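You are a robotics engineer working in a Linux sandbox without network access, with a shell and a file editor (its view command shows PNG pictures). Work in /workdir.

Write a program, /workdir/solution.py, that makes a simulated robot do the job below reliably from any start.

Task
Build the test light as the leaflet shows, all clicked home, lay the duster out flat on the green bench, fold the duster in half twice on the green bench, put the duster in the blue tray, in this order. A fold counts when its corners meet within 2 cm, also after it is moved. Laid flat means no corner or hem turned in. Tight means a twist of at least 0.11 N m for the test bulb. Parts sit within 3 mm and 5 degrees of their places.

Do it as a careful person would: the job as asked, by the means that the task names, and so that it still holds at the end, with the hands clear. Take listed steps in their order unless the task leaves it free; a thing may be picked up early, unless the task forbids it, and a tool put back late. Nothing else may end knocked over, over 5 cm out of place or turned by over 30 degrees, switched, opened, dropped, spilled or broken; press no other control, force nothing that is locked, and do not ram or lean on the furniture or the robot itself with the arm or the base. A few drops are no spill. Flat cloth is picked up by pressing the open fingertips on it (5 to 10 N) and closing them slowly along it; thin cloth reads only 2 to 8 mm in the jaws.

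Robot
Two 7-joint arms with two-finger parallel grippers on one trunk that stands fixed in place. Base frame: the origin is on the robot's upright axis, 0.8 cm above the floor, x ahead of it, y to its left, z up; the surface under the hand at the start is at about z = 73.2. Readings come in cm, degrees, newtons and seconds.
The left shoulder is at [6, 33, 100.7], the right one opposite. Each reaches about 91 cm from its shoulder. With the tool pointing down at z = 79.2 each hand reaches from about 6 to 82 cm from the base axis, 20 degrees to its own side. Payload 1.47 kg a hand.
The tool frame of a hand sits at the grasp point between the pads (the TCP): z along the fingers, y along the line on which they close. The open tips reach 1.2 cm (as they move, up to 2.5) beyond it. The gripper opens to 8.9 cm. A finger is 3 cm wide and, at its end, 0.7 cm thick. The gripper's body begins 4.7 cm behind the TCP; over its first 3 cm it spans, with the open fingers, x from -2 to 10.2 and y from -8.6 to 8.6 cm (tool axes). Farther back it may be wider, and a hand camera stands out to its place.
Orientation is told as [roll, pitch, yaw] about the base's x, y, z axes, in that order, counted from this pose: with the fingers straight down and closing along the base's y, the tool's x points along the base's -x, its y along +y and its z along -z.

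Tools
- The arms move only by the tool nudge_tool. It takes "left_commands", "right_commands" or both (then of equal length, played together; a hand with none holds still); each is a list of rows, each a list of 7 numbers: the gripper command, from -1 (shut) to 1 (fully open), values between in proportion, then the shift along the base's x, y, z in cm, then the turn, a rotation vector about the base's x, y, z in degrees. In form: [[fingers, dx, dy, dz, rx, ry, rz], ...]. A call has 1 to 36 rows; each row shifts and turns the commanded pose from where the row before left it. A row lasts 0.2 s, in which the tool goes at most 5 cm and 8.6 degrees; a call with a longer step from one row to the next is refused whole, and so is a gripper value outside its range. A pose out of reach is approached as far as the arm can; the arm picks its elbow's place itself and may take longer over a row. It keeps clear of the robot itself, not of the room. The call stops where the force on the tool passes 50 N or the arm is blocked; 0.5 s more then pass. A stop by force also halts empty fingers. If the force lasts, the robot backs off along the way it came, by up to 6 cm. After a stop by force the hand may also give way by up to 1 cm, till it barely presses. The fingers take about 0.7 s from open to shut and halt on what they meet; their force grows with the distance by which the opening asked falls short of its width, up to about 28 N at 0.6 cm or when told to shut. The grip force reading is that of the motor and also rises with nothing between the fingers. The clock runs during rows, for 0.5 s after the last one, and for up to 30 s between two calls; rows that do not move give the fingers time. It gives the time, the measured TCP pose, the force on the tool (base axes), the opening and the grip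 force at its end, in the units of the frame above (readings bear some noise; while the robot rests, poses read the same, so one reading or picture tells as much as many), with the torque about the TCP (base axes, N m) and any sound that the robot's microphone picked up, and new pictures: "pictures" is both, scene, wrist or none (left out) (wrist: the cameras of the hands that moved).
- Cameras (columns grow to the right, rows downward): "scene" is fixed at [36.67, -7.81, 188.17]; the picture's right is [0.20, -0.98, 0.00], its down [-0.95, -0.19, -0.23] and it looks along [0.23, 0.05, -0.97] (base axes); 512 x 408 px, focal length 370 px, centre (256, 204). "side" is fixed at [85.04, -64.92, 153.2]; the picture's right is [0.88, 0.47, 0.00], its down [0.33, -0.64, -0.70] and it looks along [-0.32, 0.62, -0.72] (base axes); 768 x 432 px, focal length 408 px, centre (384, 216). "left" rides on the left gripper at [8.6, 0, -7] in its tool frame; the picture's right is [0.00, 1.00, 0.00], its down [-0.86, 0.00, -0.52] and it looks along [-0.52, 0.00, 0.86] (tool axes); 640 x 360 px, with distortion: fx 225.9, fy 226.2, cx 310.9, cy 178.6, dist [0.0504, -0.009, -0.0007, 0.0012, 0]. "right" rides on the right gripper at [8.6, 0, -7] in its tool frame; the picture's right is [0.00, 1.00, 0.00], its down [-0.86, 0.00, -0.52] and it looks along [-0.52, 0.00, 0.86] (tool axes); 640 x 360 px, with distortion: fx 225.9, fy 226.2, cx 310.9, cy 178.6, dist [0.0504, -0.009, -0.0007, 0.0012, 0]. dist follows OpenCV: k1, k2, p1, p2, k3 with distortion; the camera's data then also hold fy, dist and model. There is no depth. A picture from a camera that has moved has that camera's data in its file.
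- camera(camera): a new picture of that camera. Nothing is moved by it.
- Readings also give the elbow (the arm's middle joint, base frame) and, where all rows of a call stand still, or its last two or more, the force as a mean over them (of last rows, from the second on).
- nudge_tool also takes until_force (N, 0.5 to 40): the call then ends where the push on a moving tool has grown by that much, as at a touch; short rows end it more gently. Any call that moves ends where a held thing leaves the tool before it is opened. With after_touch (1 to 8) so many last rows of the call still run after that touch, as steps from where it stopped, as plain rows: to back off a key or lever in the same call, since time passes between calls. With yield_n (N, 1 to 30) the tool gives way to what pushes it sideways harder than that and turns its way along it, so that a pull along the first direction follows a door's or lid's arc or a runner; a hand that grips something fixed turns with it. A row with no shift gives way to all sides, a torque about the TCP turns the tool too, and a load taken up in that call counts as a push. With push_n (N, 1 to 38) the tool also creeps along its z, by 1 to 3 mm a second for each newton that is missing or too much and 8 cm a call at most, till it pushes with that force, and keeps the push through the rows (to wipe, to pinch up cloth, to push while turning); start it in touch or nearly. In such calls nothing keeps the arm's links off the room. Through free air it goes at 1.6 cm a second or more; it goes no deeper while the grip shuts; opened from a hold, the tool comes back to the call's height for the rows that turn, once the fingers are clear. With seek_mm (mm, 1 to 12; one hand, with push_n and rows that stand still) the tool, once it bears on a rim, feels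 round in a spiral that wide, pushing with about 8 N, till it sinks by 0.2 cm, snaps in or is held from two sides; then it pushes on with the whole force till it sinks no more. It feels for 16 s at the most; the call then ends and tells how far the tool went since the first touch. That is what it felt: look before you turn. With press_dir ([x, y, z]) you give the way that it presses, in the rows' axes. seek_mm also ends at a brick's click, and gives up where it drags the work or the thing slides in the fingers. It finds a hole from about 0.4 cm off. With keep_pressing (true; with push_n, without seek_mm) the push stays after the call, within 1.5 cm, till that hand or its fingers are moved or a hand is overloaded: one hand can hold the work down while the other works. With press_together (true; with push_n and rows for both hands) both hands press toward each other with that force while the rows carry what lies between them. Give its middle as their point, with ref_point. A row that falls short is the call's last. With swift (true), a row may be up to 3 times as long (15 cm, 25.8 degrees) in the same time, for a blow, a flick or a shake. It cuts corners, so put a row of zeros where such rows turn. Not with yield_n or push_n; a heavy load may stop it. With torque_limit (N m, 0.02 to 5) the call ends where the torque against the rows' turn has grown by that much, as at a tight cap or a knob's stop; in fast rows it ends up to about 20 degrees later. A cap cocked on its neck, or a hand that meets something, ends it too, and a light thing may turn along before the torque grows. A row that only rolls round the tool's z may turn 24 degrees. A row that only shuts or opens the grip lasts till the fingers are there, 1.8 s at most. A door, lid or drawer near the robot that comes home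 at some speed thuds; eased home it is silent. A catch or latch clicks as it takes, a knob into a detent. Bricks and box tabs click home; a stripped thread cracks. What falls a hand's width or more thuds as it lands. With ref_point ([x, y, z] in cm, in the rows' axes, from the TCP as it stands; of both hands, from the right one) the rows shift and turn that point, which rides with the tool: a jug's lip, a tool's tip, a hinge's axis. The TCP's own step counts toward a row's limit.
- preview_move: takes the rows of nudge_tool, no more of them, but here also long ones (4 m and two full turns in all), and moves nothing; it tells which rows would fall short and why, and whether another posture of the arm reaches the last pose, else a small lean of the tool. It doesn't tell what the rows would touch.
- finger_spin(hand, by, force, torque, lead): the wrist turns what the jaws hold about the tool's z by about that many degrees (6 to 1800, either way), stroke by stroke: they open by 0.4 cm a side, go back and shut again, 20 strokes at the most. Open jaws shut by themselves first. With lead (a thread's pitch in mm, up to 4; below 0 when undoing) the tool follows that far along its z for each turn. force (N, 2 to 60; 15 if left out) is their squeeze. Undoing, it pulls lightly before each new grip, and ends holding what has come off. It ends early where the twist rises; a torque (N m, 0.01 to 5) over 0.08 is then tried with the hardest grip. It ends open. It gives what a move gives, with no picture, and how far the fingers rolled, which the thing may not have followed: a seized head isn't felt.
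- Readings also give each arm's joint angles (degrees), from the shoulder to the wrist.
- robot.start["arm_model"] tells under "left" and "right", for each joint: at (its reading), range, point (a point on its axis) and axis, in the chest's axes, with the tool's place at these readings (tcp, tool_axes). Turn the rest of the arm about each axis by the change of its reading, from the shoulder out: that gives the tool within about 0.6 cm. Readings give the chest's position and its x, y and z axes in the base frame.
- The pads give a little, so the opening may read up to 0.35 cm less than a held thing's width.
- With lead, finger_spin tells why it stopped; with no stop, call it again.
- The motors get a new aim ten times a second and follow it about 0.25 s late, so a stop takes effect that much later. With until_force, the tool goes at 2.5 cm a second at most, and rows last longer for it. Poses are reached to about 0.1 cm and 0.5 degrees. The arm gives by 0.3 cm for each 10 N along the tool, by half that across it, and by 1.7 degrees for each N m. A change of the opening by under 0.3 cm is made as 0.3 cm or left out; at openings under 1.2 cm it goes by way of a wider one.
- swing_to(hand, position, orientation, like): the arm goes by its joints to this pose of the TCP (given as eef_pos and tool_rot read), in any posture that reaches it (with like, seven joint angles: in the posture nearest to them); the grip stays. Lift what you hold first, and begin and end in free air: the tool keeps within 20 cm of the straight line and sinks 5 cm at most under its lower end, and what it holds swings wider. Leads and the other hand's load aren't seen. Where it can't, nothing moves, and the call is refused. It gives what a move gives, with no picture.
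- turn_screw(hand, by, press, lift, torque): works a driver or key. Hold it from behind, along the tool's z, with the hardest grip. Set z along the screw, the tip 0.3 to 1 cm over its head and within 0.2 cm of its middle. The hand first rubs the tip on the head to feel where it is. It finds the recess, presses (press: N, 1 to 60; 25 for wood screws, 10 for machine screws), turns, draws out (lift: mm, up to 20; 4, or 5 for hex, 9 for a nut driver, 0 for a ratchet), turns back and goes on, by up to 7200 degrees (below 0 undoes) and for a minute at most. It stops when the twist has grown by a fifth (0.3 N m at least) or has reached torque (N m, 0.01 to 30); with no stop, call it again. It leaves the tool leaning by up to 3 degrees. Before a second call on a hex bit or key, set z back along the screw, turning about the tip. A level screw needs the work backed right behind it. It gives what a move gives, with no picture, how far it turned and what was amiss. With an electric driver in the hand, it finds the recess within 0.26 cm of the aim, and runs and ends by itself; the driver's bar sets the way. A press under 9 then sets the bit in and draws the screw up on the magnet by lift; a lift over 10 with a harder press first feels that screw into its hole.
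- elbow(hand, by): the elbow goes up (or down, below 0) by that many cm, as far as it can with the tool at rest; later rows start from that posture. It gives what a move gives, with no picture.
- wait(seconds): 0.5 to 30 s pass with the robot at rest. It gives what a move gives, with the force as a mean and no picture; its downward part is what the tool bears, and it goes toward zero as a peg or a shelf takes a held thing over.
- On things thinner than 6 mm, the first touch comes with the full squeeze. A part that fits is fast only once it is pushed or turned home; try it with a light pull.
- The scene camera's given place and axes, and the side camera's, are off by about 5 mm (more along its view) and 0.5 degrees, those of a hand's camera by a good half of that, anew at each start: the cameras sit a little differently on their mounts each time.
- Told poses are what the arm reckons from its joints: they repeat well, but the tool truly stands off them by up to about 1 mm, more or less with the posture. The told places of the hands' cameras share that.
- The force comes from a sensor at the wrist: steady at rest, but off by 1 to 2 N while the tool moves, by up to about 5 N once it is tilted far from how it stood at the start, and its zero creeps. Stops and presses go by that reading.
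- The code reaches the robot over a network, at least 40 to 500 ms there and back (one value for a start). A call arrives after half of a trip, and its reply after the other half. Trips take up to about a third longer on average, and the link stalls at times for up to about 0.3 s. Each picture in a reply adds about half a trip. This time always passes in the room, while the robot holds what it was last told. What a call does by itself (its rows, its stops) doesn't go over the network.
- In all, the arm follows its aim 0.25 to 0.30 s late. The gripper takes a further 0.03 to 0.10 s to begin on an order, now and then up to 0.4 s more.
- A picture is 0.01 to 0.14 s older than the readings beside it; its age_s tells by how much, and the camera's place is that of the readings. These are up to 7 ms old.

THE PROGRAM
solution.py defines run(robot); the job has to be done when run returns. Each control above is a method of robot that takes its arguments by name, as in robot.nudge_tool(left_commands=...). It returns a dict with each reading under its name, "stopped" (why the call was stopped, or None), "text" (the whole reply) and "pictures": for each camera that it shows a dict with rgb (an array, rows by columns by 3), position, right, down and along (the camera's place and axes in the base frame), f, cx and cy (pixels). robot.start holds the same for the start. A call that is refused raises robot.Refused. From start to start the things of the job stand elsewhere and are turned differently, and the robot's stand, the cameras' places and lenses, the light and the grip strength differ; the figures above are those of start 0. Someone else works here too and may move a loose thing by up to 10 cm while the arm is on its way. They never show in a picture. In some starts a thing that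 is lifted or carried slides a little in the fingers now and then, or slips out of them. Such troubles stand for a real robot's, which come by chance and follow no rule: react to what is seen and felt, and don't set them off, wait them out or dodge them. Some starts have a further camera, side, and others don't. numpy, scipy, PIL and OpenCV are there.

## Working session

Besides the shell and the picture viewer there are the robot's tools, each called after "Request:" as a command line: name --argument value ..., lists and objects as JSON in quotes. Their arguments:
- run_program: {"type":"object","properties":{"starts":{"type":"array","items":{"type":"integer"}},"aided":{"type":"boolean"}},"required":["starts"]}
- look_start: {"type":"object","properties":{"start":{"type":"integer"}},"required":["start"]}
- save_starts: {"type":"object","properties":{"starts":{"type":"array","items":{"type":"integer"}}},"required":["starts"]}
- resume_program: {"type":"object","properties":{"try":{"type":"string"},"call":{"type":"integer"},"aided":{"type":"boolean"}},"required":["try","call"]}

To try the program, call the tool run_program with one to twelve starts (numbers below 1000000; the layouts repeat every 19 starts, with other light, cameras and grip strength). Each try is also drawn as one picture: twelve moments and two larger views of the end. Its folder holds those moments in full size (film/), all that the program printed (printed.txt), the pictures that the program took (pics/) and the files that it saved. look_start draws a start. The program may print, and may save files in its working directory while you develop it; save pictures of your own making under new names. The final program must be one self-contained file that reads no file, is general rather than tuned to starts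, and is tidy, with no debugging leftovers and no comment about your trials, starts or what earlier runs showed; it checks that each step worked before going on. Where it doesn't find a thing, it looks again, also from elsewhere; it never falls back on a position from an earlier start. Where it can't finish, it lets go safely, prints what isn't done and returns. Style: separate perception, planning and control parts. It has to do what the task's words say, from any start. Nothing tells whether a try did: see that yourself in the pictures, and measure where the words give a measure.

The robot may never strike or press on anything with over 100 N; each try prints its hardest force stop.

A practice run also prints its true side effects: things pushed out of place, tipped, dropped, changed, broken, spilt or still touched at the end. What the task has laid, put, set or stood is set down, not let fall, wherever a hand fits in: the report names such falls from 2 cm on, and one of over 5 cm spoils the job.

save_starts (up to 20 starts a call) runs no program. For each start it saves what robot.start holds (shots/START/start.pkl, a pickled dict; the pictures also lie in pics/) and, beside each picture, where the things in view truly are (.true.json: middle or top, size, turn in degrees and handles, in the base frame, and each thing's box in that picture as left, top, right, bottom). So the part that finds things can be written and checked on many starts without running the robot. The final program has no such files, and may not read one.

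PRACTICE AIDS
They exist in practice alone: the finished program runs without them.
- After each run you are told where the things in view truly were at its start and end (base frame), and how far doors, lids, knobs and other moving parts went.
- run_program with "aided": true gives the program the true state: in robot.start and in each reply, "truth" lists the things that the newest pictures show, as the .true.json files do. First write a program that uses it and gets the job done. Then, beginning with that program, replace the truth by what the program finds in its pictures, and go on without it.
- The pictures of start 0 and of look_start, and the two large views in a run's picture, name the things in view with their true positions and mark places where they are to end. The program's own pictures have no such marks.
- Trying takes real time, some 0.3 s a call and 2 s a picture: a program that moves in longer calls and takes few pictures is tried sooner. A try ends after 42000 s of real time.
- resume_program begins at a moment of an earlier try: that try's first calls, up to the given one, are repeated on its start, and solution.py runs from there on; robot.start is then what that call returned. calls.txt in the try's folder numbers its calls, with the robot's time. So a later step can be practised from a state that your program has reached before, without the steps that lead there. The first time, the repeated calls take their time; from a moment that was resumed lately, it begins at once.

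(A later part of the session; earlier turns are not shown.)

```bash
cd /workdir && cat src/00_head.py src/60_hand.py src/30_cloth.py
```

```text
"""Build the test light, lay the duster flat, fold it twice and put it in the tray.

Lengths are in cm and angles in degrees. Poses are 4x4 matrices. All planning is done in the
work frame: its origin lies on the bench top under the middle of the test light's board,
x points to the back of the bench, y to the left and z up.
"""
import itertools
import re
from dataclasses import dataclass
from functools import cached_property

import cv2
import numpy as np
from scipy import ndimage, optimize
from scipy.spatial import ConvexHull, cKDTree
from scipy.spatial.transform import Rotation

# ======================================================================================
# Geometry
# ======================================================================================

UP = np.array([0.0, 0.0, 1.0])
TOOL_DOWN = np.diag([-1.0, 1.0, -1.0])


class Failure(Exception):
    """A step of the job can't be finished."""


class Mishap(Exception):
    """One action went wrong; the step may look again and go on."""


class Refusal(Mishap):
    """The robot refused a call and moved nothing."""


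def unit(v):
    v = np.asarray(v, float)
    return v / np.maximum(np.linalg.norm(v, axis=-1, keepdims=True), 1e-12)


def length(v):
    return np.linalg.norm(v, axis=-1)


def wrap(angle):
    return (angle + 180) % 360 - 180


def bearing(v):
    v = np.asarray(v)
    return np.degrees(np.arctan2(v[..., 1], v[..., 0]))


def heading(angle):
    a = np.radians(angle)
    return np.stack([np.cos(a), np.sin(a)], -1)


def at_height(xy, z):
    xy = np.asarray(xy, float)[..., :2]
    return np.concatenate([xy, np.zeros_like(xy[..., :1]) + np.asarray(z)[..., None]], -1)


def turn(vector):
    return Rotation.from_rotvec(np.asarray(vector, float), degrees=True).as_matrix()


def turn_vector(rotation):
    return Rotation.from_matrix(rotation).as_rotvec(degrees=True)


def pose_of(position=(0, 0, 0), rotation=np.eye(3)):
    position, rotation = np.asarray(position, float), np.asarray(rotation, float)
    pose = np.zeros(np.broadcast_shapes(position.shape[:-1], rotation.shape[:-2]) + (4, 4))
    pose[..., :3, :3], pose[..., :3, 3], pose[..., 3, 3] = rotation, position, 1
    return pose


def inverse(pose):
    return np.linalg.inv(pose)


def apply(pose, points):
    return np.asarray(points, float) @ pose[:3, :3].T + pose[:3, 3]


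def shifted(pose, offset):
    return pose_of(offset) @ pose


def raised(pose, dz):
    return shifted(pose, UP * dz)


def attitude(azimuth, lean=(0, 0)):
    """Tool rotation: the camera side faces `azimuth`, the fingers lean by the level vector `lean`."""
    return turn([lean[1], -lean[0], 0]) @ turn(UP * (azimuth + 180)) @ TOOL_DOWN


def azimuth_and_lean(rotation):
    axis = rotation[:3, 2]
    lean = unit(axis[:2]) * np.degrees(np.arctan2(length(axis[:2]), -axis[2]))
    return bearing(turn([-lean[1], lean[0], 0]) @ rotation[:3, 0]), lean


def grid(low, high, step):
    """Points of a level raster, indexed [x, y]."""
    return np.stack(np.meshgrid(*(np.arange(a, b + step / 2, step) for a, b in zip(low, high)), indexing="ij"), -1)


# ======================================================================================
# Control
# ======================================================================================


class Link:
    """The connection to the robot; it keeps the newest readings and the sounds of catches."""

    def __init__(self, robot):
        self.robot, self.reading, self.sounds = robot, robot.start, []

    def call(self, name, **arguments):
        try:
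            reply = getattr(self.robot, name)(**arguments)
        except self.robot.Refused as refusal:
            raise Refusal(f"{name} was refused: {refusal}") from None
        if "left_eef_pos" in reply:
            self.reading = reply
        heard = " ".join(line for line in reply["text"].splitlines() if line.startswith("heard"))
        self.sounds += re.findall("snap|pop", heard.replace("click", "snap"))
        return reply


class Team:
    """One hand, or both in step. Stations and rows are lists with an entry for each hand."""

    def __init__(self, *hands):
        self.hands, self.link = hands, hands[0].link

    def play(self, rows, push=0, **options):
        """Plays the rows, pressing down with that push, and tells why they were stopped, if they were."""
        if push:
            options.update(push_n=push, press_dir=[0, 0, -1])
        for first in range(0, len(rows), 36):
            commands = {f"{hand.side}_commands": list(own) for hand, own in zip(self.hands, zip(*rows[first:first + 36]))}
            stop = self.link.call("nudge_tool", **commands, **options)["stopped"]
            for hand in self.hands if stop or push else ():
                hand.commanded = None
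            if stop:
                return stop
        return ""

    def move(self, *stations, opening=None, step=4.5, **options):
        """Sets the opening, then moves straight through the stations. An unasked stop is a mishap.

        The move goes on if a held thing seems to be lost, since that is also felt when the fingertips leave a surface.
        """
        for _ in range(4):
            path = [[hand.aim for hand in self.hands]] * (1 + any(opening not in (None, hand.asked) for hand in self.hands))
            for station in stations:
                legs = list(zip(self.hands, path[-1], station))
                count = max(len(hand.way(start, end, step)) for hand, start, end in legs)
                path += zip(*(hand.way(start, end, step, count) for hand, start, end in legs))
            for hand, end in zip(self.hands, path[-1]):
                hand.commanded = hand.frame @ end
            stop = self.play([[hand.row(start, end, opening) for hand, start, end in zip(self.hands, *pair)]
                              for pair in zip(path, path[1:])], **options)
            if "left the tool" not in stop:
                break
            misses = length(np.array(path)[..., :3, 3] - [hand.pose[:3, 3] for hand in self.hands]).sum(1)
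            stations = path[np.argmin(misses[:-1]) + 1:]
        if stop and not ("until_force" in options and "asked" in stop):
            raise Mishap(stop)
        return stop

    def fingers(self, *openings, slide=(0, 0, 0), **options):
        """Drives the fingers through the openings, a row each. The hands slide by so much for each cm that they open."""
        for hand in self.hands if any(slide) else ():
            hand.commanded = None
        shifts = np.outer(np.diff([self.hands[0].asked, *openings]), slide)
        return self.play([[hand.row(np.eye(4), pose_of(shift), opening) for hand in self.hands]
                          for opening, shift in zip(openings, shifts)], **options)


class Hand:
    """Moves one hand and takes pictures with its camera, all in the work frame."""

    def __init__(self, link, side):
        self.link, self.side = link, side
        self.arm = Arm(link.robot.start, side)
        self.frame = np.eye(4)
        self.asked = FULL_OPENING
        self.told_mount = inverse(self.pose) @ View.told_pose(link.robot.start["pictures"][side])
        self.mount = self.told_mount
        self.commanded, self.is_calibrated = None, False
        self.force_zero = self.torque_zero = np.zeros(3)

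    def read(self, name):
        return np.array(self.link.reading[f"{self.side}_{name}"])

    @property
    def pose(self):
        rotation = Rotation.from_euler("xyz", self.read("tool_rot"), degrees=True).as_matrix() @ TOOL_DOWN
        return inverse(self.frame) @ pose_of(self.read("eef_pos"), rotation)

    @property
    def aim(self):
        """The pose that the next row starts from."""
        if self.commanded is not None and length(self.commanded[:3, 3] - self.read("eef_pos")) < 0.25:
            return inverse(self.frame) @ self.commanded
        return self.pose

    @property
    def opening(self):
        return float(self.read("gripper_width"))

    @property
    def shoulder(self):
        return apply(inverse(self.frame), self.arm.shoulder)

    def outward(self, point):
        return bearing(np.asarray(point)[..., :2] - self.shoulder[:2])

    def way(self, start, end, step, least=1):
        """Poses from start to end, turning the wrist the way round that keeps it off its stops."""
        ends = []
        for pose in (start, end):
            (azimuth, lean), middle = azimuth_and_lean(pose), self.outward(pose[:3, 3])
            ends.append(np.r_[pose[:3, 3], middle + wrap(azimuth - middle), lean])
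        change = ends[1] - ends[0]
        count = int(np.ceil(max(least, length(change[:3]) / step, (abs(change[3]) + length(change[4:])) / 8.4)))
        return [pose_of(s[:3], attitude(s[3], s[4:])) for s in np.linspace(*ends, count + 1)[1:]]

    def row(self, start, end, opening=None):
        """One row of a move, in the robot's axes."""
        if opening is not None:
            self.asked = opening
        shift = self.frame[:3, :3] @ (end[:3, 3] - start[:3, 3])
        twist = self.frame[:3, :3] @ turn_vector(end[:3, :3] @ start[:3, :3].T)
        return [float(v) for v in (np.clip(2 * self.asked / FULL_OPENING - 1, -1, 1), *shift, *twist)]

    def move(self, *stations, **options):
        return Team(self).move(*([station] for station in stations), **options)

    def fingers(self, *openings, **options):
        return Team(self).fingers(*openings, **options)

    def nudge(self, shift=(0, 0, 0), twist=(0, 0, 0), count=1, **options):
        """Shifts and turns the commanded pose by so much in all, in `count` rows."""
        step = pose_of(np.divide(shift, count), turn(np.divide(twist, count)))
        if self.commanded is not None:
            before = inverse(self.frame) @ self.commanded
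            self.commanded = self.frame @ pose_of(before[:3, 3] + shift, turn(twist) @ before[:3, :3])
        return Team(self).play([[self.row(np.eye(4), step)]] * count, **options)

    def swing(self, pose, posture):
        """Goes to the pose by the joints."""
        target, self.commanded = self.frame @ pose, None
        angles = Rotation.from_matrix(target[:3, :3] @ TOOL_DOWN).as_euler("xyz", degrees=True)
        reply = self.link.call("swing_to", hand=self.side, position=target[:3, 3].tolist(),
                               orientation=angles.tolist(), like=posture.tolist())
        if reply["stopped"]:
            raise Mishap(reply["stopped"])
        self.commanded = target

    def travel(self, space, goal, opening=None, load=None):
        """Goes to the goal by a way that is clear of the obstacles, and arrives with that opening."""
        try:
            self.follow(space, space.route(self, goal, opening or self.opening, load, direct=True), load)
        except Refusal:
            self.follow(space, space.route(self, goal, opening or self.opening, load, direct=False), load)
        if not np.allclose(self.aim, goal) or opening not in (None, self.asked):
            self.move(goal, opening=opening, step=2.5)

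    def follow(self, space, stops, load):
        """Goes up to the first stop and swings on to the others, or goes there straight if the swing is refused."""
        if not np.allclose(stops[0][0], self.aim):
            self.move(stops[0][0], step=3)
        for pose, posture in stops[1:]:
            try:
                self.swing(pose, posture)
            except Refusal:
                straight = self.arm.follow(self.read("joint angles"), self.frame @ np.array(self.way(self.aim, pose, 2)))
                if not space.passable(self, straight, self.opening, 1.2, load):
                    raise
                self.move(pose)
                if length((self.pose - pose)[:3, 3]) > 1:
                    raise

    def rest(self):
        """Lets the arm settle in free air, and takes the force felt there as zero."""
        self.link.call("wait", seconds=0.5)
        self.force_zero, self.torque_zero = self.read("wrist_force"), self.read("ft_torque")

    @property
    def force(self):
        return (self.read("wrist_force") - self.force_zero) @ self.frame[:3, :3]

    @property
    def twist(self):
        """The torque that resists a clockwise turn."""
        return (self.read("ft_torque") - self.torque_zero)[2]

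    def touch(self, pose, beyond, doubt=np.inf, force=3.0, step=0.2):
        """Goes down slowly to the pose and a little beyond, and tells how far above the pose something was touched.

        The force reading wavers in motion, so a touch more than `doubt` above the pose counts only if it repeats.
        """
        before = np.inf
        while True:
            self.move(raised(pose, -beyond), step=step, until_force=force)
            height = self.pose[2, 3] - pose[2, 3]
            if height < doubt or height > before - 0.1:
                return height
            before = height

    def bear(self, force, until=lambda: False):
        """Pushes straight down with that force, in steps that allow for the arm's give."""
        for _ in range(12):
            felt = self.force
            if until() or abs(force - felt[2]) < 2 and length(felt[:2]) < 2.5:
                return
            arm = self.pose[:3, 3] - self.shoulder
            give = (length(arm[:2]) * UP - arm[2] * unit(arm * [1, 1, 0])) * length(arm[:2]) / ARM_STIFFNESS
            change = np.clip(force - felt[2], -18, 9 if felt[2] < 16 else 4)
            self.nudge(at_height(felt / 30, 0) - give * change, count=3)

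    def let_go(self):
        """Sets down whatever the hand may hold, opens it a little and lifts it clear."""
        if self.asked == 0 and self.opening > 0.12:
            self.rest()
            self.touch(raised(self.pose, -self.pose[2, 3]), 0, doubt=0, step=0.5)
            self.fingers(*[self.opening + 1.3] * 2)
        if self.pose[2, 3] < 13:
            self.move(raised(self.pose, 3), step=1)

    def camera_model(self):
        """The hand's camera in the tool frame, with the fingers open."""
        return View(self.link.robot.start["pictures"][self.side], self.mount, np.eye(4), FULL_OPENING)

    def view(self):
        picture = self.link.call("camera", camera=self.side)["pictures"][self.side]
        tool = inverse(self.frame) @ View.told_pose(picture) @ inverse(self.told_mount)
        return View(picture, tool @ self.mount, tool, self.opening)


class Outline:
    """The outline of the duster or the tray, seen from above."""

    CELL = 0.125

    def __init__(self, places, patch, seen):
        contour = max(cv2.findContours(patch.astype(np.uint8), cv2.RETR_EXTERNAL, cv2.CHAIN_APPROX_NONE)[0], key=len)[:, 0]
        disc = (length(grid((-2.5, -2.5), (2.5, 2.5), self.CELL)) <= 2.5).astype(np.float32)
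        edge = contour[:, 1], contour[:, 0]
        self.points, self.middle, self.area = places[edge], places[patch].mean(0), patch.sum() * self.CELL ** 2
        self.hidden = self.points[~ndimage.binary_erosion(seen, iterations=4, border_value=1)[edge]]
        sums = cv2.filter2D(at_height(places, 1) * patch[..., None], -1, disc / disc.sum())[edge]
        self.sharpness = 1 - 2 * sums[:, 2]
        self.inward = unit(sums[:, :2] / sums[:, 2:] - self.points)
        self.yaw = cv2.minAreaRect(self.points.astype(np.float32))[2]

    @classmethod
    def find(cls, views, colour, height, low, high):
        """The largest patch of that colour within the rectangle, or None."""
        places = grid(low, high, cls.CELL)
        points = at_height(places, height)
        own = sum(view.sample(view.colours[colour], points) for view in views)
        seen = sum(view.sample(view.unhidden, points) for view in views)
        patches, count = ndimage.label(ndimage.binary_opening(own > 0.5 * seen))
        sizes = np.bincount(patches.ravel())[1:] * cls.CELL ** 2
        if not count or sizes.max() < 40:
            return None
        return cls(places, ndimage.binary_fill_holes(patches == np.argmax(sizes) + 1), seen > 0.5)

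    def axes(self, direction=(1, 0)):
        """The direction of the sides that is nearest to the given one, and the one to the left of it."""
        yaw = self.yaw + 90 * np.round((bearing(direction) - self.yaw) / 90)
        return heading(np.array([yaw, yaw + 90]))

    def corners(self, direction=(1, 0)):
        """The corners as seen along that direction, indexed [behind or ahead, left or right]."""
        diagonals = np.array([[(-1, 1), (-1, -1)], [(1, 1), (1, -1)]]) @ self.axes(direction)
        return self.points[np.argmax(diagonals @ self.points.T, -1)]

    def corner_near(self, place, direction):
        """The corner within 9 cm of the place that points in that direction, or None."""
        near = self.points[length(self.points - place) < 9]
        return near[np.argmax(near @ direction)] if len(near) else None

    def spans(self, direction=(1, 0)):
        """Where the outline begins and ends along that direction, from its middle, in six lanes from left to right."""
        along, across = self.axes(direction) @ (self.points - self.middle).T
        lanes = np.linspace(across.max() - 2.2, across.min() + 2.2, 6)
        return np.array([np.percentile(along[np.abs(across - lane) < 0.5], (25, 75)) for lane in lanes])

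    def is_seen_in(self, view, colour, height):
        """Whether the view shows the outline where it was."""
        inside, outside = (at_height(self.points + self.inward * depth, height) for depth in (0.7, -0.9))
        wrong = view.sample(view.colours["green"], inside) + view.sample(view.colours[colour], outside)
        return wrong.sum() < 0.25 * view.sample(view.unhidden, inside).sum() + 1


def is_flat(duster):
    """Whether the duster has its full size everywhere and four sharp corners."""
    if duster.area < 0.945 * DUSTER_SIDE ** 2:
        return False
    widths = np.diff([duster.spans(axis) for axis in duster.axes()])
    sharpness = [duster.sharpness[length(duster.points - corner) < 0.6].max() for corner in duster.corners().reshape(4, 2)]
    return widths.min() > 0.955 * DUSTER_SIDE and min(sharpness) > 0.33


def is_folded(duster, folds):
    """Whether the duster has the shape that the folds give it; each is the direction in which its crease lies."""
    if not folds:
        return is_flat(duster)
    sizes = np.array([DUSTER_SIDE / 2, DUSTER_SIDE / len(folds)])
    if abs(duster.area / sizes.prod() - 1) > 0.2:
        return False
    excess = np.diff([duster.spans(axis) for axis in duster.axes(folds[0])])[..., 0] - sizes[:, None]
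    return excess.min() > -2 and excess.max() < 2
```

```bash
cd /workdir && diff /tmp/src_074/55_fold.py src/55_fold.py | grep '^<' ; diff /tmp/src_074/80_duster.py src/80_duster.py | grep '^<'; cat dev/x1.py dev/y.py dev/edge.py dev/v.py dev/trace.py
```

```text
< 
< 
< def plan_lay(scene, space, hands, line, shares, along, width, way, starts):
<     """The easiest way to pinch the duster on a line across it, lift it clear and draw it along as it sinks. Or None.
< 
<     Each hand pinches at its share of the line. `way` lists a run, a height and a backward lean for each station.
<     The runs count from one of the `starts` along from the line, the first of which is liked best.
<     """
<     runs, heights, leans = np.transpose(way)
<     across, best = unit(line[0] - line[1]), None
<     sides = [across] if len(hands) > 1 else [across, -across]
<     for start in starts:
<         swept = np.linspace(*line, 15)[:, None] + (start + np.arange(18)[:, None]) * along
<         room = min(space.tree.query(at_height(swept, 0.5))[0].min(), swept[..., 0].min() - scene.low[0] - 1)
<         if room < 0.3:
<             continue
<         stations, cost = [], abs(start - starts[0]) / 6 + max(2 - room, 0)
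<         for hand, share in zip(hands, shares):
<             pinch = line[0] + (line[1] - line[0]) * share
<             tips = at_height(pinch + np.outer([0, start / 3, *(start + runs)], along), [PRESS_HEIGHT, 11, *heights])
<             poses, effort = cloth_poses(space, hand, tips, pinch_attitudes(*sides), width, np.outer([0, 0, *leans], -along))
<             stations, cost = stations + [poses], cost + effort
<         if cost < (best.cost if best else np.inf):
<             best = Lay(hands, np.stack(stations, 1), along, width, cost)
<     return best
<     """Both hands lift the duster by its near or far hem, lay its lower half down and bring the hem back over that."""
<     hang = DUSTER_SIDE - 2.9
<     way = [(0, hang + 2.8, 0), (0, hang + 1.5, 0), (4, hang - 0.8, 0), (8, hang - 3.7, 0), (15.5, hang - 12.5, 0),
<            (11.5, 8.5, 0), (7, 5, 0), (3, 2.2, 0), (3.4, 0.6, 0)]
<     return easiest(plan_lay(scene, space, hands, held + 1.3 * unit(free - held), (0.1, 0.9), unit((free - held).sum(0)), 3.2, way,
<                             (4, 1, 7, -2, 10, 13)) for held, free in (corners, corners[::-1]))
<     """Where between the board and the tray the open duster is easiest to fold."""
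<     roomiest = np.array([scene.low[0] + 19.5, (BOARD_SIZE[1] / 2 + scene.tray[1, 3] - TRAY_SIDE / 2) / 2])
<     for offset in itertools.product((0, -3, 3, 6), (0, 1.5, -1.5)):
<         lay = length(offset) < lowest and plan_first_fold(scene, space, hands, square + roomiest + offset)
<         if lay and lay.cost + length(offset) < lowest:
<             best, lowest = roomiest + offset, lay.cost + length(offset)
< F2, ST = [1.2, 0.65, 8], [2.2, 1.5, 12]
<         team = self.pinch(duster, lay, 6, (0.1, 1.2))
<         self.draw_along(team, lay.stations[1:7])
<         first, last = (lay.stations[[0, -1]] @ [0, 0, tip_reach(0), 1])[..., :2]
<         held = duster.corners()[int(lay.along[0] < 0)] + last - first - 0.8 * lay.along
<         hem = self.find_hem(team, held, lay.along)
<         *over, down = pose_of(at_height(hem - held, 0)) @ lay.stations[7:]
<         team.move(*over, down, step=2)
<         self.folds, self.last_seen = [lay.along], hem.mean(0) + lay.along * DUSTER_SIDE / 4
<         team.fingers(1.3, 2.5, 4, 5)
<         team.move(raised(down, 3), opening=5, step=1.5)
<         team.move(down, opening=1.3, step=1)
<         team.fingers(1.3, 1.3, 1.3, push=5)
<         team.move(raised(down, 4), step=1.5)
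<     def find_hem(self, team, expected, along):
<         """The corners of the half that lies on the bench."""
<         outline = Outline.find([hand.view() for hand in team.hands], "yellow", 0.15, expected.min(0) - 12, expected.max(0) + 12)
<         corners = [outline and outline.corner_near(place, unit(place - expected.mean(0)) - along) for place in expected]
<         return np.array(corners)
<         team.fingers(1.3, 2.2, 3, 3, 3, 3, shift=at_height(0.5 * lay.along, 0.3))
<     def draw_along(self, team, stations):
<         """Lifts the duster and lays it down. It is swung along briskly as it lands, so that its lower end trails."""
<         team.move(*stations[:3], step=2.5)
<         team.move(*stations[3:5], step=4.99)
<         team.move(*stations[5:], step=1.8)
< 
<     def pinch(self, duster, lay, push, thickness):
<         for offset in (0, 0.55, -0.55, 0.3, -0.3):
<             team.fingers(lay.width, lay.width, *np.linspace(lay.width, 1.2, 7), 0, push=push)
LIMIT[0]=1300
def shot(f,tag,z=8):
    L=f.cell.link; F=f.hand.frame; c=np.mean([h.pose[:3,3] for h in f.lay.hands],0)-[0,0,z]; ims=[]
    for cam in ('side','left'):
        try: p=L.robot.camera(camera=cam)['pictures'][cam]; _N[0]+=1
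        except L.robot.Refused: _N[0]+=1; ims.append(np.zeros((200,200,3),np.uint8)); continue
        v=View(p,inverse(F)@View.told_pose(p)); n=140 if cam=='side' else 330
        ims.append(cv2.resize(cv2.getRectSubPix(v.rgb[...,::-1].copy(),(n,n),tuple(v.project(c)) if cam=='side' else (311,170)),(200,200),interpolation=cv2.INTER_AREA))
    cv2.imwrite('shot%03d_%s.png'%(_N[0],tag),np.hstack(ims))
class Done(Exception): pass
STOP=9
_l=Folder.look
def look(f):
    d=_l(f); G=gaps(f.hand.frame)
    if len(f.folds)>=STOP or f.folds and not is_folded(d,f.folds): raise Done
    return d
Folder.look=look
RESUME=None
def vary(k): pass
def run(robot):
    try:
        vary(start_id())
        if robot.start['clock']>1:
            c=load_state(robot,'/workdir/runs/'+RESUME[start_id()]+'.state'); f=Folder.__new__(Folder); f.cell,f.scene,f.hand=c,c.scene,c.left; f.__dict__.update(c.folder)
            f.finish()
        else: c=Workcell(Link(robot)); c.find_bench(); c.use(c.right); Folder(c).finish()
    except Done: pass
    except Exception as e: log('EXC',traceback.format_exc()[-600:])
def begin(robot,state):
    c=load_state(robot,'/workdir/runs/'+state+'.state'); f=Folder.__new__(Folder); f.cell,f.scene,f.hand=c,c.scene,c.left; f.__dict__.update(c.folder); CUR[0]=None; return f
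def setlay(f,lay):
    f.lay=lay; f.sgn=np.sign(lay.stations[-1,0,:2,1]@lay.along); C=corners(f.hand.frame)[:,:2]
    if len(f.folds)==1:
        lead=(C-C.mean(0))@lay.along>0; top=np.isin(range(4),f.tops); ORDER[0]=f.order=np.argsort(np.where(lead,1-top,2+top))
def run(robot):
    try: exp(robot)
    except Done: pass
    except Exception as e: log('EXC',traceback.format_exc()[-600:])
def tl(f,tag):
    C=corners(f.hand.frame); log(' ',tag,'#%d'%_N[0],'x',*C[:,0].round(1),'y',*C[:,1].round(1),'z',*C[:,2].round(1),[h.opening for h in f.cell.hands])
def drag(f,p,shift,az=0,w=7,yaw=0):
    h=f.hand; P=tips_at(at_height(p,.6),attitude(az),w); h.travel(f.scene.space(),raised(P,6),w); h.move(P,step=2.5); n=int(max(length(shift)/2,abs(yaw)/8))+1
    Team(h).play([[h.row(np.eye(4),np.eye(4))]]*3+[[h.row(np.eye(4),pose_of(at_height(shift,0)/n,turn(UP*yaw/n)))]]*n,push=4); h.move(raised(h.pose,8),step=3); f.last_seen=f.last_seen+shift
def sshot(f,tag,c,cams=('side','scene')):
    L=f.cell.link; F=f.hand.frame; ims=[]
    for cam in cams:
        p=L.call('camera',camera=cam)['pictures'][cam]; v=View(p,inverse(F)@View.told_pose(p)); n=int(34*v.focal[0]/length(v.eye-c))
        ims.append(cv2.resize(cv2.getRectSubPix(v.rgb[...,::-1].copy(),(n,n),tuple(v.project(np.array(c,float)))),(200,200),interpolation=cv2.INTER_AREA if n>200 else cv2.INTER_CUBIC))
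    cv2.imwrite('shot%03d_%s.png'%(_N[0],tag),np.hstack(ims)); tl(f,tag)
def exp(robot):
    f=begin(robot,'074_start10/c126'); d=f.look(); K=d.corners(); yaw=bearing(d.axes()[0]); m=K[0].mean(0)
    drag(f,m+4*d.axes()[0],np.array([-24.9-m[0],0]),yaw=-yaw); d=_l(f); K=d.corners(); tl(f,'dragged')
    h=f.cell.right; f.cell.parked=[]; S=f.scene.space(); l=f.hand
    l.travel(S,pose_of([8,42,20],attitude(25,heading(205)*12)))
    y0,y1,x=K[:,1,1].mean(),K[:,0,1].mean(),-23.5; c=[-19,y0+11,4]
    T=lambda y,z,t,w=0:tips_at([x,y,z],attitude(180,(0,t)),w)
    h.travel(S,T(y0-1,7,42,6.5),6.5); h.move(T(y0-1,0,42,6.5),T(y0+4.2,0,42,6.5),step=1.5); sshot(f,'in',c,['left'])
    h.move(T(y0+5.2,3.4,42,6.5),step=1); h.fingers(5,3.5,2,1.2,0,0,0,slide=.5*np.array([0,np.cos(.733),np.sin(.733)])); sshot(f,'grip',c,['left'])
    h.move(T(y0+4,5,25),T(y0+8,8,5),step=1.5); sshot(f,'up',c,['left'])
    h.move(T(y0+13,9,-5),step=1.5); sshot(f,'top',c,['left'])
    h.move(T(y1-8,6.5,0),step=1.5); sshot(f,'over',c,['left'])
    h.move(T(y1-3.7,2.5,5),step=1.5); sshot(f,'end',c,['left'])
    h.fingers(1.5,3,4.5,6,6,slide=(0,.4,0)); h.move(raised(h.pose,8),step=2); sshot(f,'off',c,['left'])
    f.folds.append(np.array([0,-1.])); f.last_seen=np.array([-18,y1-7]); _l(f)
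import traceback
def after(cls,name,fn):
    f=getattr(cls,name)
    def g(self,*a,**k):
        x=f(self,*a,**k)
        try: fn(self,x,*a,**k)
        except Exception as e: log('traceerr',name,repr(e))
        return x
    setattr(cls,name,g)
def tr(p,h):
    t=TRUTH.get(TN[p])
    return '' if t is None else 'true %s t%d'%(apply(inverse(h.frame),t['centre']),t['tilt'])
def ps(p,P): return '%s t%.0f y%.0f'%(p.middle(P),tilt_of(P),bearing(-P[:3,2]) if abs(P[2,2])<.9 else bearing(P[:3,0]))
TAG=['init']
_print=print
def print(*a,**k):
    _print(*a,**k)
    if 'file' not in k: log('PRINT #%d'%_N[0],*a)
after(Hand,'view',lambda h,v:keep(v,TAG[0],frame=h.frame,side=h.side))
after(Link,'call',lambda L,r,*a,**k:heard(r) and log('   #%d'%_N[0],heard(r)))
after(Workcell,'calibrate',lambda c,x,h,a:log('cal #%d'%_N[0],h.side,(inverse(true_frame(shot_truth(start_id()%19)))@h.frame)[:3,3],(inverse(h.told_mount)@h.mount)[:3,3]))
after(Workcell,'survey',lambda c,x,h,w=False:log('survey #%d v%d'%(_N[0],_V[0]),w,[(p.name[-4:],*p.middle(P)[:2].round().astype(int).tolist()) for p,P in c.scene.poses.items() if p not in c.scene.fitted]))
after(Builder,'inspect',lambda b,x,p:log('inspect #%d v%d'%(_N[0],_V[0]),p.name[-6:],x,ps(p,b.scene.poses[p]),tr(p,b.hand)))
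after(TransferPlanner,'step',lambda s,t,h:log(' plan',s.hand.side,t and '%.0f>%.0f w%.1f o%.1f grip%s to %s'%(180-tilt_of(t.start@t.grip),180-tilt_of(t.goal@t.grip),t.width,t.opening,t.grip[:3,3],t.goal[:2,3].round(1))))
after(Builder,'take',lambda b,x,p,t:log(' took #%d'%_N[0],b.hand.opening))
_sd=Builder.set_down
def sd(b,p,place,seat):
    TAG[0]='held'; b.hand.view(); TAG[0]=p.name[-4:]; log(' over #%d v%d'%(_N[0],_V[0]),(b.hand.pose-place)[:3,3],tr(p,b.hand)); n=_N[0]; x=_sd(b,p,place,seat); log(' set',x,_N[0]-n,(b.hand.pose-place)[:3,3],b.hand.force); return x
Builder.set_down=sd
after(Builder,'latch_holder',lambda b,x,r:log(' latch #%d'%_N[0],x))
after(Builder,'press_home',lambda b,x,p:log(' pressed #%d'%_N[0],np.array(ZS[-3:])-ZS[-4]))
ZS=[]
after(Hand,'touch',lambda h,x,p,*a,**k:ZS.extend([p[2,3],h.pose[2,3]]))
after(Hand,'bear',lambda h,x,*a,**k:ZS.append(h.pose[2,3]))
TW=[]
after(Hand,'nudge',lambda h,x,*a,**k:TW.append(h.twist) if 'twist' in k else 'torque_limit' in k and log(' stroke #%d'%_N[0],x[:30]))
after(Builder,'wring',lambda b,x,*a:(log(' wring #%d'%_N[0],x,np.array(TW[-12:])),TW.clear()))
after(Hand,'bear',lambda h,x,f,*a,**k:f>100 and log('  bear #%d'%_N[0],f,h.force,h.pose[:3,3]))
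def save_state(c,name,folder=None):
    pickle.dump(dict(hands=[(h.frame,h.mount,h.told_mount,h.is_calibrated,h.asked) for h in c.hands],parked=[h.side for h in c.parked],low=c.scene.low,high=c.scene.high,clutter=c.scene.clutter,poses={KIT.index(p):P for p,P in c.scene.poses.items()},fitted=[KIT.index(p) for p in c.scene.fitted],sounds=c.link.sounds,tray=c.scene.tray,folder=folder,call=_N[0]),open(name+'.state','wb')); folder or log('STATE',name,'#%d'%_N[0],'t%.0f'%c.link.reading['clock'])
def load_state(robot,path):
    fix_start(robot); c=Workcell(Link(robot)); d=pickle.load(open(path,'rb'))
    for h,x in zip(c.hands,d['hands']): h.frame,h.mount,h.told_mount,h.is_calibrated,h.asked=x
    c.parked=[h for h in c.hands if h.side in d['parked']]; S=c.scene=Scene.__new__(Scene); S.low,S.high,S.clutter=d['low'],d['high'],d['clutter']; S.poses={KIT[i]:P for i,P in d['poses'].items()}; S.fitted=[KIT[i] for i in d['fitted']]; c.link.sounds+=d['sounds']; S.tray=d.get('tray'); c.folder=d.get('folder'); return c
after(Builder,'fit',lambda b,x,p:save_state(b.cell,p.name.split()[-1]))

def corners(F): return apply(inverse(F),TRUTH['duster']['own_corners'])
def gaps(F):
    C=corners(F); return np.sort([length(a-b) for a,b in itertools.combinations(C,2)])
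_TOP=[0]; LAST=[None]
after(Hand,'view',lambda h,v:LAST.__setitem__(0,v))
def looked(f,d):
    v=LAST[0]; n=len(f.folds); half=(24,18,12)[n]; c=f.place if n==0 else d.middle; k=128/half; F=f.hand.frame
    im=v.sample(v.rgb,at_height(grid(c-half,c+half-1/k,1/k),f.level()))[::-1,::-1,::-1].copy(); C=corners(F)
    for i,p in enumerate(C): cv2.circle(im,(int((c[1]+half-p[1])*k),int((c[0]+half-p[0])*k)),2,[(0,0,255),(255,0,0),(0,0,0),(255,255,255)][i],1)
    G=gaps(F); tag='%d #%d f%d %.2f'%(start_id(),_N[0],n,[TRUTH['duster']['lies_open'],G[1],G[-1]][n]); cv2.putText(im,tag,(3,250),0,.5,(255,255,255),1); cv2.imwrite('top%02d.png'%_TOP[0],im); _TOP[0]+=1
    more=''
    if n: A=d.axes(f.folds[0]); more='%s %s %s'%(np.diff(d.spans(A[0]))[[0,-1],0].round(1),np.diff(d.spans(A[1]))[[0,-1],0].round(1),(A@(C[getattr(f,'order',range(4)) if n>1 else range(4),:2]-d.middle).T).round(1).tolist())
    log('look',tag,'v%d'%_V[0],int(is_folded(d,f.folds)),'a%.2f'%(d.area/DUSTER_SIDE**2*2**n),d.middle.round(1),more)
    save_state(f.cell,'c%d'%_N[0],{k:v for k,v in f.__dict__.items() if k not in('cell','scene','hand','lay')})
after(Folder,'look',looked)
after(Folder,'__init__',lambda f,x,c:log('folder #%d'%_N[0],f.place,f.scene.tray[:2,3],f.scene.low,f.scene.high))

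ORDER=[np.arange(4)]; TOPS=[None]; CUR=[None]
def rel(f,tag):
    lay=f.lay; c=np.mean([apply(h.pose,[0,0,2.45]) for h in lay.hands],0); C=corners(f.hand.frame)[ORDER[0]]; a=unit(f.hand.pose[:2,1])*f.sgn if len(lay.hands)==1 else lay.along
    log(' ',tag,'#%d'%_N[0],'al',*((C-c)[:,:2]@a).round(1),'ac',*((C-c)[:,:2]@[-a[1],a[0]]).round(1),'z',*C[:,2].round(1))
_p=Folder.pinch
def pinch(f,d,lay,*a):
    f.lay=lay; CUR[0]=f; f.sgn=np.sign(lay.stations[-1,0,:2,1]@lay.along); C=corners(f.hand.frame)[:,:2]
    log(' lay',lay.along.round(1),[(int(azimuth_and_lean(p)[0]),int(180.5-tilt_of(p))) for p in lay.stations[0]],'c%.1f'%lay.cost,'' if lay.hem is None else 'draw %.0f'%(13.6-(lay.hem.mean(0)-d.middle)@lay.along))
    if not f.folds: ORDER[0]=np.arange(4); f.tops=np.argsort(C@lay.along)[:2]
    elif len(f.folds)==1 and hasattr(f,'tops'):
        lead=(C-C.mean(0))@lay.along>0; top=np.isin(range(4),f.tops); f.order=np.argsort(np.where(lead,1-top,2+top)); log(' order',f.order)
    if f.folds: ORDER[0]=getattr(f,'order',np.arange(4))
    t=_p(f,d,lay,*a); return t
Folder.pinch=pinch
_f=Team.fingers
def fingers(t,*a,**k):
    f=CUR[0]; shut=f and 'push' in k and a[-1]==0 and len(a)>5
    if shut and f.folds: rel(f,'before')
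    elif f and t.hands[0].asked==0 and a[-1]>0 and a[0]==0 or f and len(a)==5 and a[0]==1.3 and 'push' not in k: rel(f,'down')
    x=_f(t,*a,**k)
    if shut and f.folds: f.hand.view()
    if shut: rel(f,'pinch%s'%[h.opening for h in t.hands])
    return x
Team.fingers=fingers
def hemlog(f,x,t,lay): rel(f,'apex%s%s'%(x.round(1).tolist(),[h.opening for h in t.hands]))
after(Folder,'find_hem',hemlog)
after(Link,'call',lambda L,r,n,**k:n=='nudge_tool' and 'short' in r['text'] and log('   #%d'%_N[0],'SHORT',extra(r)[:300]))
```

```bash
cd /workdir && cat src/45_space.py src/70_cell.py && sed -n 1,60p src/10_models.py && cat dev/ed.py dev/fold0.py cl.sh
```

```text
class Space:
    """The obstacles on the bench and the wall beside it, and ways for a hand among them."""

    def __init__(self, points, wall):
        self.points, self.wall = points.astype(np.float32), wall
        self.tree = cKDTree(points)

    def clearance(self, poses, opening, load=None):
        """Distance of the gripper and its load (points in the tool frame) from the obstacles, up to 3 cm."""
        boxes = gripper_boxes(opening).astype(np.float32)
        middles, halves = boxes.mean(1)[:, None], np.diff(boxes, axis=1) / 2
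        bulk = np.concatenate([box(*corners) * [1, side, 1] for corners in boxes[2:] for side in (1, -1)])
        gaps = []
        for pose in poses:
            outline = apply(pose, bulk)
            gap = min(3.0, 3 * outline[:, 2].min(), self.wall - 1 - outline[:, 1].max())
            local = (self.points - pose[:3, 3].astype(np.float32)) @ pose[:3, :3].astype(np.float32)
            local[:, 1] = np.abs(local[:, 1])
            local = local[(local[:, 2] < 5.5) & (local[:, 1] < 11.5) & (np.abs(local[:, 0] - 3) < 12)]
            beyond = np.abs(local - middles) - halves
            gap = (length(np.maximum(beyond, 0)) + np.minimum(beyond.max(-1), 0)).min(initial=gap)
            if load is not None:
                carried = apply(pose, load)
                gap = min(gap, carried[:, 2].min(), self.tree.query(carried, distance_upper_bound=3)[0].min())
            gaps.append(gap)
        return np.array(gaps)

    def elbow_room(self, hand, joints):
        """How far the arm's middle joints keep from the wall."""
        return self.wall - apply(inverse(hand.frame), hand.arm.chain(joints)[1][:, 2:6])[..., 1].max(1)

    def strain(self, hand, poses):
        """A cost for holding each pose: it grows near the arm's limits and is infinite beyond them."""
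        joints, reached = hand.arm.solve(hand.frame @ np.asarray(poses))
        spare = np.minimum(joints - hand.arm.low, hand.arm.high - joints)
        spare[:, 3] = np.minimum(joints[:, 3] - 33, 172 - joints[:, 3])
        cost = np.sum(np.maximum(30 - spare, 0) ** 2, 1) / 300
        return np.where(reached & (spare[:, 3] > 6) & (self.elbow_room(hand, joints) > 12.5), cost, np.inf)

    def best(self, hand, options, costs, opening, margin, roomy=1.0, lowest=np.inf):
        """Index and cost of the cheapest option (a list of poses) that the hand reaches clear of everything."""
        options, costs = np.asarray(options), np.asarray(costs, float)
        order, choice = np.argsort(costs), None
        for first in range(0, len(order), 40):
            batch = order[first:first + 40]
            batch = batch[costs[batch] < lowest]
            if not len(batch):
                break
            strains = self.strain(hand, options[batch].reshape(-1, 4, 4)).reshape(len(batch), -1).max(1)
            for index, cost in zip(batch, costs[batch] + strains):
                if cost < lowest:
                    gap = self.clearance(options[index], opening).min()
                    cost += 3 * max(roomy - gap, 0)
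                    if gap >= margin and cost < lowest:
                        choice, lowest = index, cost
        return choice, lowest

    def passable(self, hand, postures, opening, margin, load=None):
        """Whether the hand keeps clear of the obstacles, and the elbow of the wall, in all the postures."""
        if postures is None:
            return False
        room, poses = self.elbow_room(hand, postures), inverse(hand.frame) @ hand.arm.chain(postures)[0]
        return room.min() > min(12, room[0] - 0.3) and self.clearance(poses, opening, load).min() >= margin

    def ways_up(self, hand, pose, joints, opening, load):
        """Poses in free air that the hand gets to from `pose` in a straight line, each with its usual posture."""
        margin = min(1.0, self.clearance([pose], opening, load)[0] - 0.25)
        inward, ways = at_height(-heading(hand.outward(pose[:3, 3])), 0), []
        for rise in [0] + [level - pose[2, 3] for level in (9, 12, 15, 19, 23, 28) if level > pose[2, 3] + 1]:
            for slant in (0, 0.3, -0.3, 0.8):
                top = shifted(pose, rise * (UP + slant * inward))
                postures = hand.arm.follow(joints, hand.frame @ np.array(hand.way(pose, top, 1.5)))
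                if self.passable(hand, postures, opening, margin, load):
                    ways.append((top, postures[-1]))
                    break
        return [way for way in ways if self.clearance(way[:1], opening, load)[0] > 2]

    def can_swing(self, hand, start, end, load):
        """Whether the way by the joints is clear between two stops, each a pose with its posture."""
        count = int(np.abs(start[1] - end[1]).max() / 7 + length((start[0] - end[0])[:3, 3]) / 3) + 2
        return self.passable(hand, np.linspace(start[1], end[1], count), hand.opening, 2, load)

    def detours(self, hand, goal):
        """Stops in the free air nearer to the shoulder, halfway round to the goal."""
        outwards = np.array([hand.outward(pose[:3, 3]) for pose in (hand.aim, goal)])
        roll = wrap([azimuth_and_lean(pose)[0] for pose in (hand.aim, goal)] - outwards).mean()
        poses = np.array([pose_of(at_height(hand.shoulder[:2] + heading(outward) * reach, 22), attitude(outward + roll))
                          for reach in (48, 40) for outward in (outwards.mean(), *outwards)])
        return [(pose, posture) for pose, posture, reached in zip(poses, *hand.arm.solve(hand.frame @ poses)) if reached]

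    def route(self, hand, goal, opening, load, direct):
        """The stops of the lowest clear way to the goal: straight up to the first, swings to the others, and down."""
        usual, final = hand.arm.solve(hand.frame @ np.array([hand.aim, goal]))[0]
        ups = (self.ways_up(hand, hand.aim, hand.read("joint angles"), hand.opening, load)
               or self.ways_up(hand, hand.aim, usual, hand.opening, load))
        downs = self.ways_up(hand, goal, final, opening, load)
        for stops in sorted(itertools.product(ups, downs), key=lambda stops: sum(pose[2, 3] for pose, _ in stops)):
            if direct and self.can_swing(hand, *stops, load):
                return stops
        for detour in self.detours(hand, goal):
            up, down = (next((end for end in ends if self.can_swing(hand, end, detour, load)), None) for ends in (ups, downs))
            if up and down:
                return up, detour, down
        raise Mishap("there is no clear way for the hand")

    def parking(self, hand):
        """A pose in which the hand is out of the other one's way."""
        poses = np.array([pose_of(at_height(hand.shoulder[:2] + heading(angle) * reach, 25), attitude(angle))
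                          for angle in range(-45, 46, 5) for reach in (38, 45)])
        costs = np.abs(poses[:, 1, 3] - (50 if hand.side == "left" else -42)) / 5 + np.maximum(poses[:, 0, 3] + 12, 0) / 8
        choice, _ = self.best(hand, poses[:, None], costs, FULL_OPENING, 2.5)
        if choice is None:
            raise Mishap("there is no room to park the hand")
        return poses[choice]

    def hides(self, eyes, target):
        """Whether an obstacle stands between each eye and the target."""
        lines = target + unit(eyes - target)[:, None] * np.arange(1.5, 14, 0.5)[:, None]
        return self.tree.query(lines, distance_upper_bound=1)[0].min(1) < 0.9

    def viewpoint(self, hand, points, distance, direction=UP, roll=None):
        """A tool pose from which the camera sees the points, from about that distance and direction."""
        target = np.mean(points, 0)
        outward, camera = hand.outward(target), hand.camera_model()
        unhidden = cv2.erode(camera.unhidden, np.ones((15, 15), np.uint8))
        sights = unit([(x, y, 1) for x in (0, -0.4, 0.4) for y in (-0.2, -0.42, 0.03)]) @ hand.mount[:3, :3].T
        present = wrap(azimuth_and_lean(hand.aim)[0] - outward)
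        poses, costs = [], []
        for azimuth in range(-140, 141, 20):
            side, away = heading(outward + azimuth), heading(outward)
            turning = abs(azimuth - present) / 150 if roll is None else abs(azimuth - roll) / 25
            for lean, sight, far in itertools.product((0 * side, 18 * side, 35 * side, -15 * side, 20 * away, 38 * away),
                                                      sights, (1, 1.25)):
                rotation = attitude(outward + azimuth, lean)
                ray = rotation @ sight
                poses.append(pose_of(target - ray * distance * far - rotation @ hand.mount[:3, 3], rotation))
                costs.append(turning + length(lean) / 70 + 12 * length(ray + unit(direction)) ** 2 + 5 * (far - 1)
                             + abs(sight[1]))
        poses, costs = np.array(poses), np.array(costs)
        seen = camera.sample(unhidden, (np.asarray(points) - poses[:, None, :3, 3]) @ poses[:, :3, :3]).mean(1)
        costs += 3 * self.hides((poses @ hand.mount)[:, :3, 3], target) + 40 * (1 - seen)
        costs[poses[:, 2, 3] < 6] = np.inf
        choice, _ = self.best(hand, poses[:, None], costs, FULL_OPENING, 1.5)
        if choice is None:
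            raise Mishap("the hand's camera can't be brought there")
        return poses[choice]


class Workcell:
    """Both hands at the bench, with what they have seen of it. One hand works while the other is parked."""

    def __init__(self, link):
        self.link = link
        self.left, self.right = self.hands = Hand(link, "left"), Hand(link, "right")
        self.scene, self.parked = None, []

    def other(self, hand):
        return self.right if hand is self.left else self.left

    def rounds(self, count):
        """Counts the rounds of a step, as long as there is time for the job."""
        for number in range(count):
            if self.link.reading["clock"] > TIME_LIMIT:
                raise Failure("the job takes too long")
            yield number

    def find_bench(self):
        """Finds the board roughly, which sets the work frame, and parks both hands."""
        for shift in ((0, 0, 0), (-6, 0, 4), (14, 0, 0)):
            for hand in self.hands if any(shift) else ():
                hand.move(shifted(hand.aim, shift))
            picture = self.link.call("camera", camera="scene")["pictures"]["scene"]
            views = [hand.view() for hand in self.hands] + [View(picture, View.told_pose(picture))]
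            frame, share = find_board(views, (15, -65), (100, 65), USUAL_BENCH_HEIGHT + np.arange(-3, 4), range(-45, 46, 3), 0.5)
            if share > 0.45:
                break
        else:
            raise Failure("the test light's board is nowhere to be seen")
        for hand, view in zip(self.hands, views):
            hand.frame, view.tool = frame, inverse(frame) @ view.tool
        for view in views:
            view.pose = inverse(frame) @ view.pose
        self.scene = Scene(views)
        for hand in (self.right, self.left):
            self.park(hand)

    def park(self, hand):
        if hand not in self.parked:
            space = self.scene.space()
            hand.travel(space, space.parking(hand))
            self.parked.append(hand)

    def use(self, hand):
        """Gets the other hand out of the way and this one ready."""
        self.park(self.other(hand))
        self.parked = [self.other(hand)]
        for attempt in range(3):
            if not hand.is_calibrated:
                try:
                    self.calibrate(hand, attempt)
                except Mishap as mishap:
                    print(f"Finding the board with the {hand.side} hand: {mishap}")
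        if not hand.is_calibrated:
            raise Failure("the board can't be measured")
        return hand

    def look(self, hand, points, distance, direction=UP, roll=None):
        """A view of the points through the hand's camera."""
        space = self.scene.space()
        hand.travel(space, space.viewpoint(hand, points, distance, direction, roll), FULL_OPENING)
        hand.rest()
        return hand.view()

    def calibrate(self, hand, attempt):
        """Measures the board's place for this hand, and its camera's mount, from two far and five near views."""
        top, outward = BOARD[1::2], hand.outward((0, 0)) + 50 * attempt
        views = [self.look(hand, top * [2, 1.5, 1], 29, roll=-40 + 30 * attempt)]
        board, share = find_board(views, (-22, -28), (22, 28), [0], range(-8, 9), 0.25)
        if share < 0.35:
            raise Mishap("the board isn't where it seemed to be")
        hand.frame, views[0].tool = hand.frame @ board, inverse(board) @ views[0].tool
        for distance, roll, side, slant in ((28, 40, 180, 0.35), (17, 110, 90, 0.5), (17, 55, 180, 0.5), (17, 0, 0, 0),
                                            (17, -55, -90, 0.5), (17, -110, 180, 0.5)):
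            views.append(self.look(hand, top, distance, at_height(heading(outward + side) * slant, 1), roll))
        board, hand.mount = calibrate(views, hand.told_mount)
        hand.frame, hand.is_calibrated = hand.frame @ board, True
        if not self.other(hand).is_calibrated:
            self.other(hand).frame = hand.frame

    def survey(self, hand, wide=False):
        """Looks the bench over for the loose parts and the clutter."""
        xs, ys = ((-13, 3, 18), (-26, -4, 18, 38)) if wide else ((-11, 12), (-9, 15))
        patches = [slab(20, 30, 0, 1) + (x, y, 0) for row, x in enumerate(xs) for y in ys[::1 - 2 * (row % 2)]]
        views = []
        for patch in patches:
            try:
                views.append(self.look(hand, patch, 27))
            except Mishap as mishap:
                print(f"Looking the bench over: {mishap}")
        if not views:
            raise Mishap("the bench can't be looked over")
        self.scene.update(views, (-30, ys[0] - 17), (xs[-1] + 12, ys[-1] + 17))


# ======================================================================================
# Shapes of the gripper, the kit, the duster and the tray
# ======================================================================================

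TIME_LIMIT = 2700  # Seconds on the robot's clock.
FULL_OPENING = 8.88
PAD_HALF_WIDTH = 1.55
ARM_STIFFNESS = 4.5e4  # N cm per radian, about the shoulder.
BOARD_SIZE = np.array([9.0, 18.0, 2.2])
RIM_TOP = 2.8
USUAL_BENCH_HEIGHT = 74
BULB_PITCH = 0.36
TIGHT_TWIST = 0.11  # N m.
DUSTER_SIDE = 27.4
TUG_OPENING, NIP_WIDTH, PLEAT_WIDTH = 1.5, 2.8, 6.5
NIP_INSET = 4.6  # A nip leaves a curl in the hem, so it keeps this far from the corner.
PRESS_HEIGHT = 0.4  # From here the fingertips feel their way down onto the cloth.
TRAY_SIDE, TRAY_HEIGHT, TRAY_FLOOR = 20.0, 2.8, 0.4
CLUTTER_EDGE_HEIGHT, CLUTTER_HEIGHT = 3.6, 7
LEAFLET_HEIGHT, LEAFLET_SLOPE = 28, 2.5
BACK_ROW = 44  # From this far behind the bench's front edge, things may rise as the leaflet does.


def tip_reach(opening):
    """How far the fingertips stand beyond the TCP."""
    return np.interp(opening, [0, 2.2, 3.3, 4.39, 5.5, 6.68, 7.8, 8.88], [2.5, 2.54, 2.48, 2.37, 2.2, 1.96, 1.63, 1.22])


def tips_at(point, rotation, opening=0.0):
    """The tool pose that puts the fingertips at a point."""
    return pose_of(np.asarray(point, float) - rotation[..., :3, 2] * tip_reach(opening), rotation[..., :3, :3])


def gripper_boxes(opening):
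    """Low and high corners of boxes round one half of the gripper; the other half is mirrored in y."""
    tip, pad = tip_reach(opening), opening / 2
    return np.array([[(-PAD_HALF_WIDTH, pad, tip - 4), (PAD_HALF_WIDTH, pad + 0.68, tip)],
                     [(-0.9, pad, tip - 4), (0.9, pad + 1.25, tip - 0.85)],
                     [(-1.4, pad, tip - 5.2), (1.4, pad + 2.4, tip - 3.9)],
                     [(-1.3, 0.6 * pad, -8.5), (1.3, min(pad + 4.9, 8.6), tip - 5.2)],
                     [(-3.4, -1, -26), (3.4, 5.1, -4.3)],
                     [(-6, -1, -26), (5, 3.5, -7.4)],
                     [(5, -1, -12), (11.8, 1.9, -6)]])


def box(low, high):
    return np.array(list(itertools.product(*zip(low, high))), float)


def slab(size_x, size_y, bottom, top):
    return box((-size_x / 2, -size_y / 2, bottom), (size_x / 2, size_y / 2, top))


def lathe(*profile, angles=range(0, 360, 15)):
    """Corners of a body turned about z from (height, radius) pairs."""
    return np.concatenate([at_height(heading(np.array(angles)) * radius, z) for z, radius in profile])


def tube(inner, outer, bottom, top):
    return [lathe(*itertools.product((bottom, top), (inner, outer)), angles=(a, a + 10, a + 20)) for a in range(0, 360, 20)]
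def sub(f,a,b,n=1):
    f='/workdir/src/'+f if not '/' in f else f
    import glob; f=glob.glob(f+'*')[0]
    s=open(f).read(); assert s.count(a)>=1,(f,a); open(f,'w').write(s.replace(a,b) if n==0 else s.replace(a,b,n))
def block(f,start,end,new):
    """replace from the line holding `start` up to (not including) the text `end` (None: end of file)"""
    import glob; f=glob.glob('/workdir/src/'+f+'*')[0]
    s=open(f).read(); i=s.index(start); j=len(s) if end is None else s.index(end,i+len(start)); open(f,'w').write(s[:i]+new+s[j:])
import sys; sys.path.insert(0,'dev'); from fake import *
def rect(c,a,b,yaw):
    P=grid(c-25,c+25,.125); return Outline(P,np.all(np.abs((P-c)@turn(UP*yaw)[:2,:2])<[a/2,b/2],-1),np.ones(P.shape[:2],bool))
def show(l): return 'NONE' if not l else '%d%s c%.1f'%(bearing(l.along),[int(180.5-tilt_of(p)) for p in l.stations[0]]+([int(azimuth_and_lean(p)[1]@l.along) for p in l.stations[5]] if len(l.hands)>1 else []),l.cost)
def setup(k):
    R=Fake(k); C=Workcell(Link(R)); F=true_frame(shot_truth(k))
    for h in C.hands: h.frame=F; h.is_calibrated=True; h.view=lambda:None
    S=C.scene=Scene.__new__(Scene); S.low=np.array([-23,-60.]); S.high=np.array([47,68.]); S.poses={p:TIGHT_BULB if p is BULB else p.seat for p in KIT}; S.tray=pose_of([-3,55.5,0])
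    S.clutter=skin([slab(4.4,4.4,0,4)+[12.3,5.3,0],np.r_[box((24,-20,0),(34,26,7)),box((31,-20,7),(34,26,27))]],.9)
    return C,S
for k in map(int,sys.argv[1:]):
    C,S=setup(k)
    t=time.time(); c=folding_place(S,C.hands); out=[k,'%.0fs'%(time.time()-t),c]; sp=S.space()
    for yaw in (0,8,-8):
        d=rect(c,27.4,27.4,yaw); l1=plan_first_fold(S,sp,C.hands,d.corners()); out+=['|',show(l1)]
        if not l1: continue
        d=rect(l1.hem.mean(0)-6.8*l1.along,13.6,27.4,yaw); out+=[int(d.middle[0])]; l2=plan_second_fold(S,C.left,d,[-l1.along]); out+=[show(l2)]
        if not l2: continue
        d=rect(l2.stations[-2,:,:2,3].mean(0)-6*l2.along,13.6,13.6,yaw); out+=[show(plan_stow(S,C.left,d,[-l1.along,l2.along]))]
    print(*out,flush=True)
#!/bin/bash
# cloth log digest: cl.sh RUN [pattern]
for d in /workdir/runs/$1*; do echo "== $(basename $d) $(grep ' f0 ' $d/log.txt | awk '{printf "%s ",substr($6,3)} END {print $4}')"; sed -n '/ look /,$p; /pinch #/,$p' $d/log.txt | uniq | grep -v ' f0 ' | grep -E "${2:-.}" | cut -c6-175 | sed "s/  */ /g; s/[][,'()]//g"; done
```

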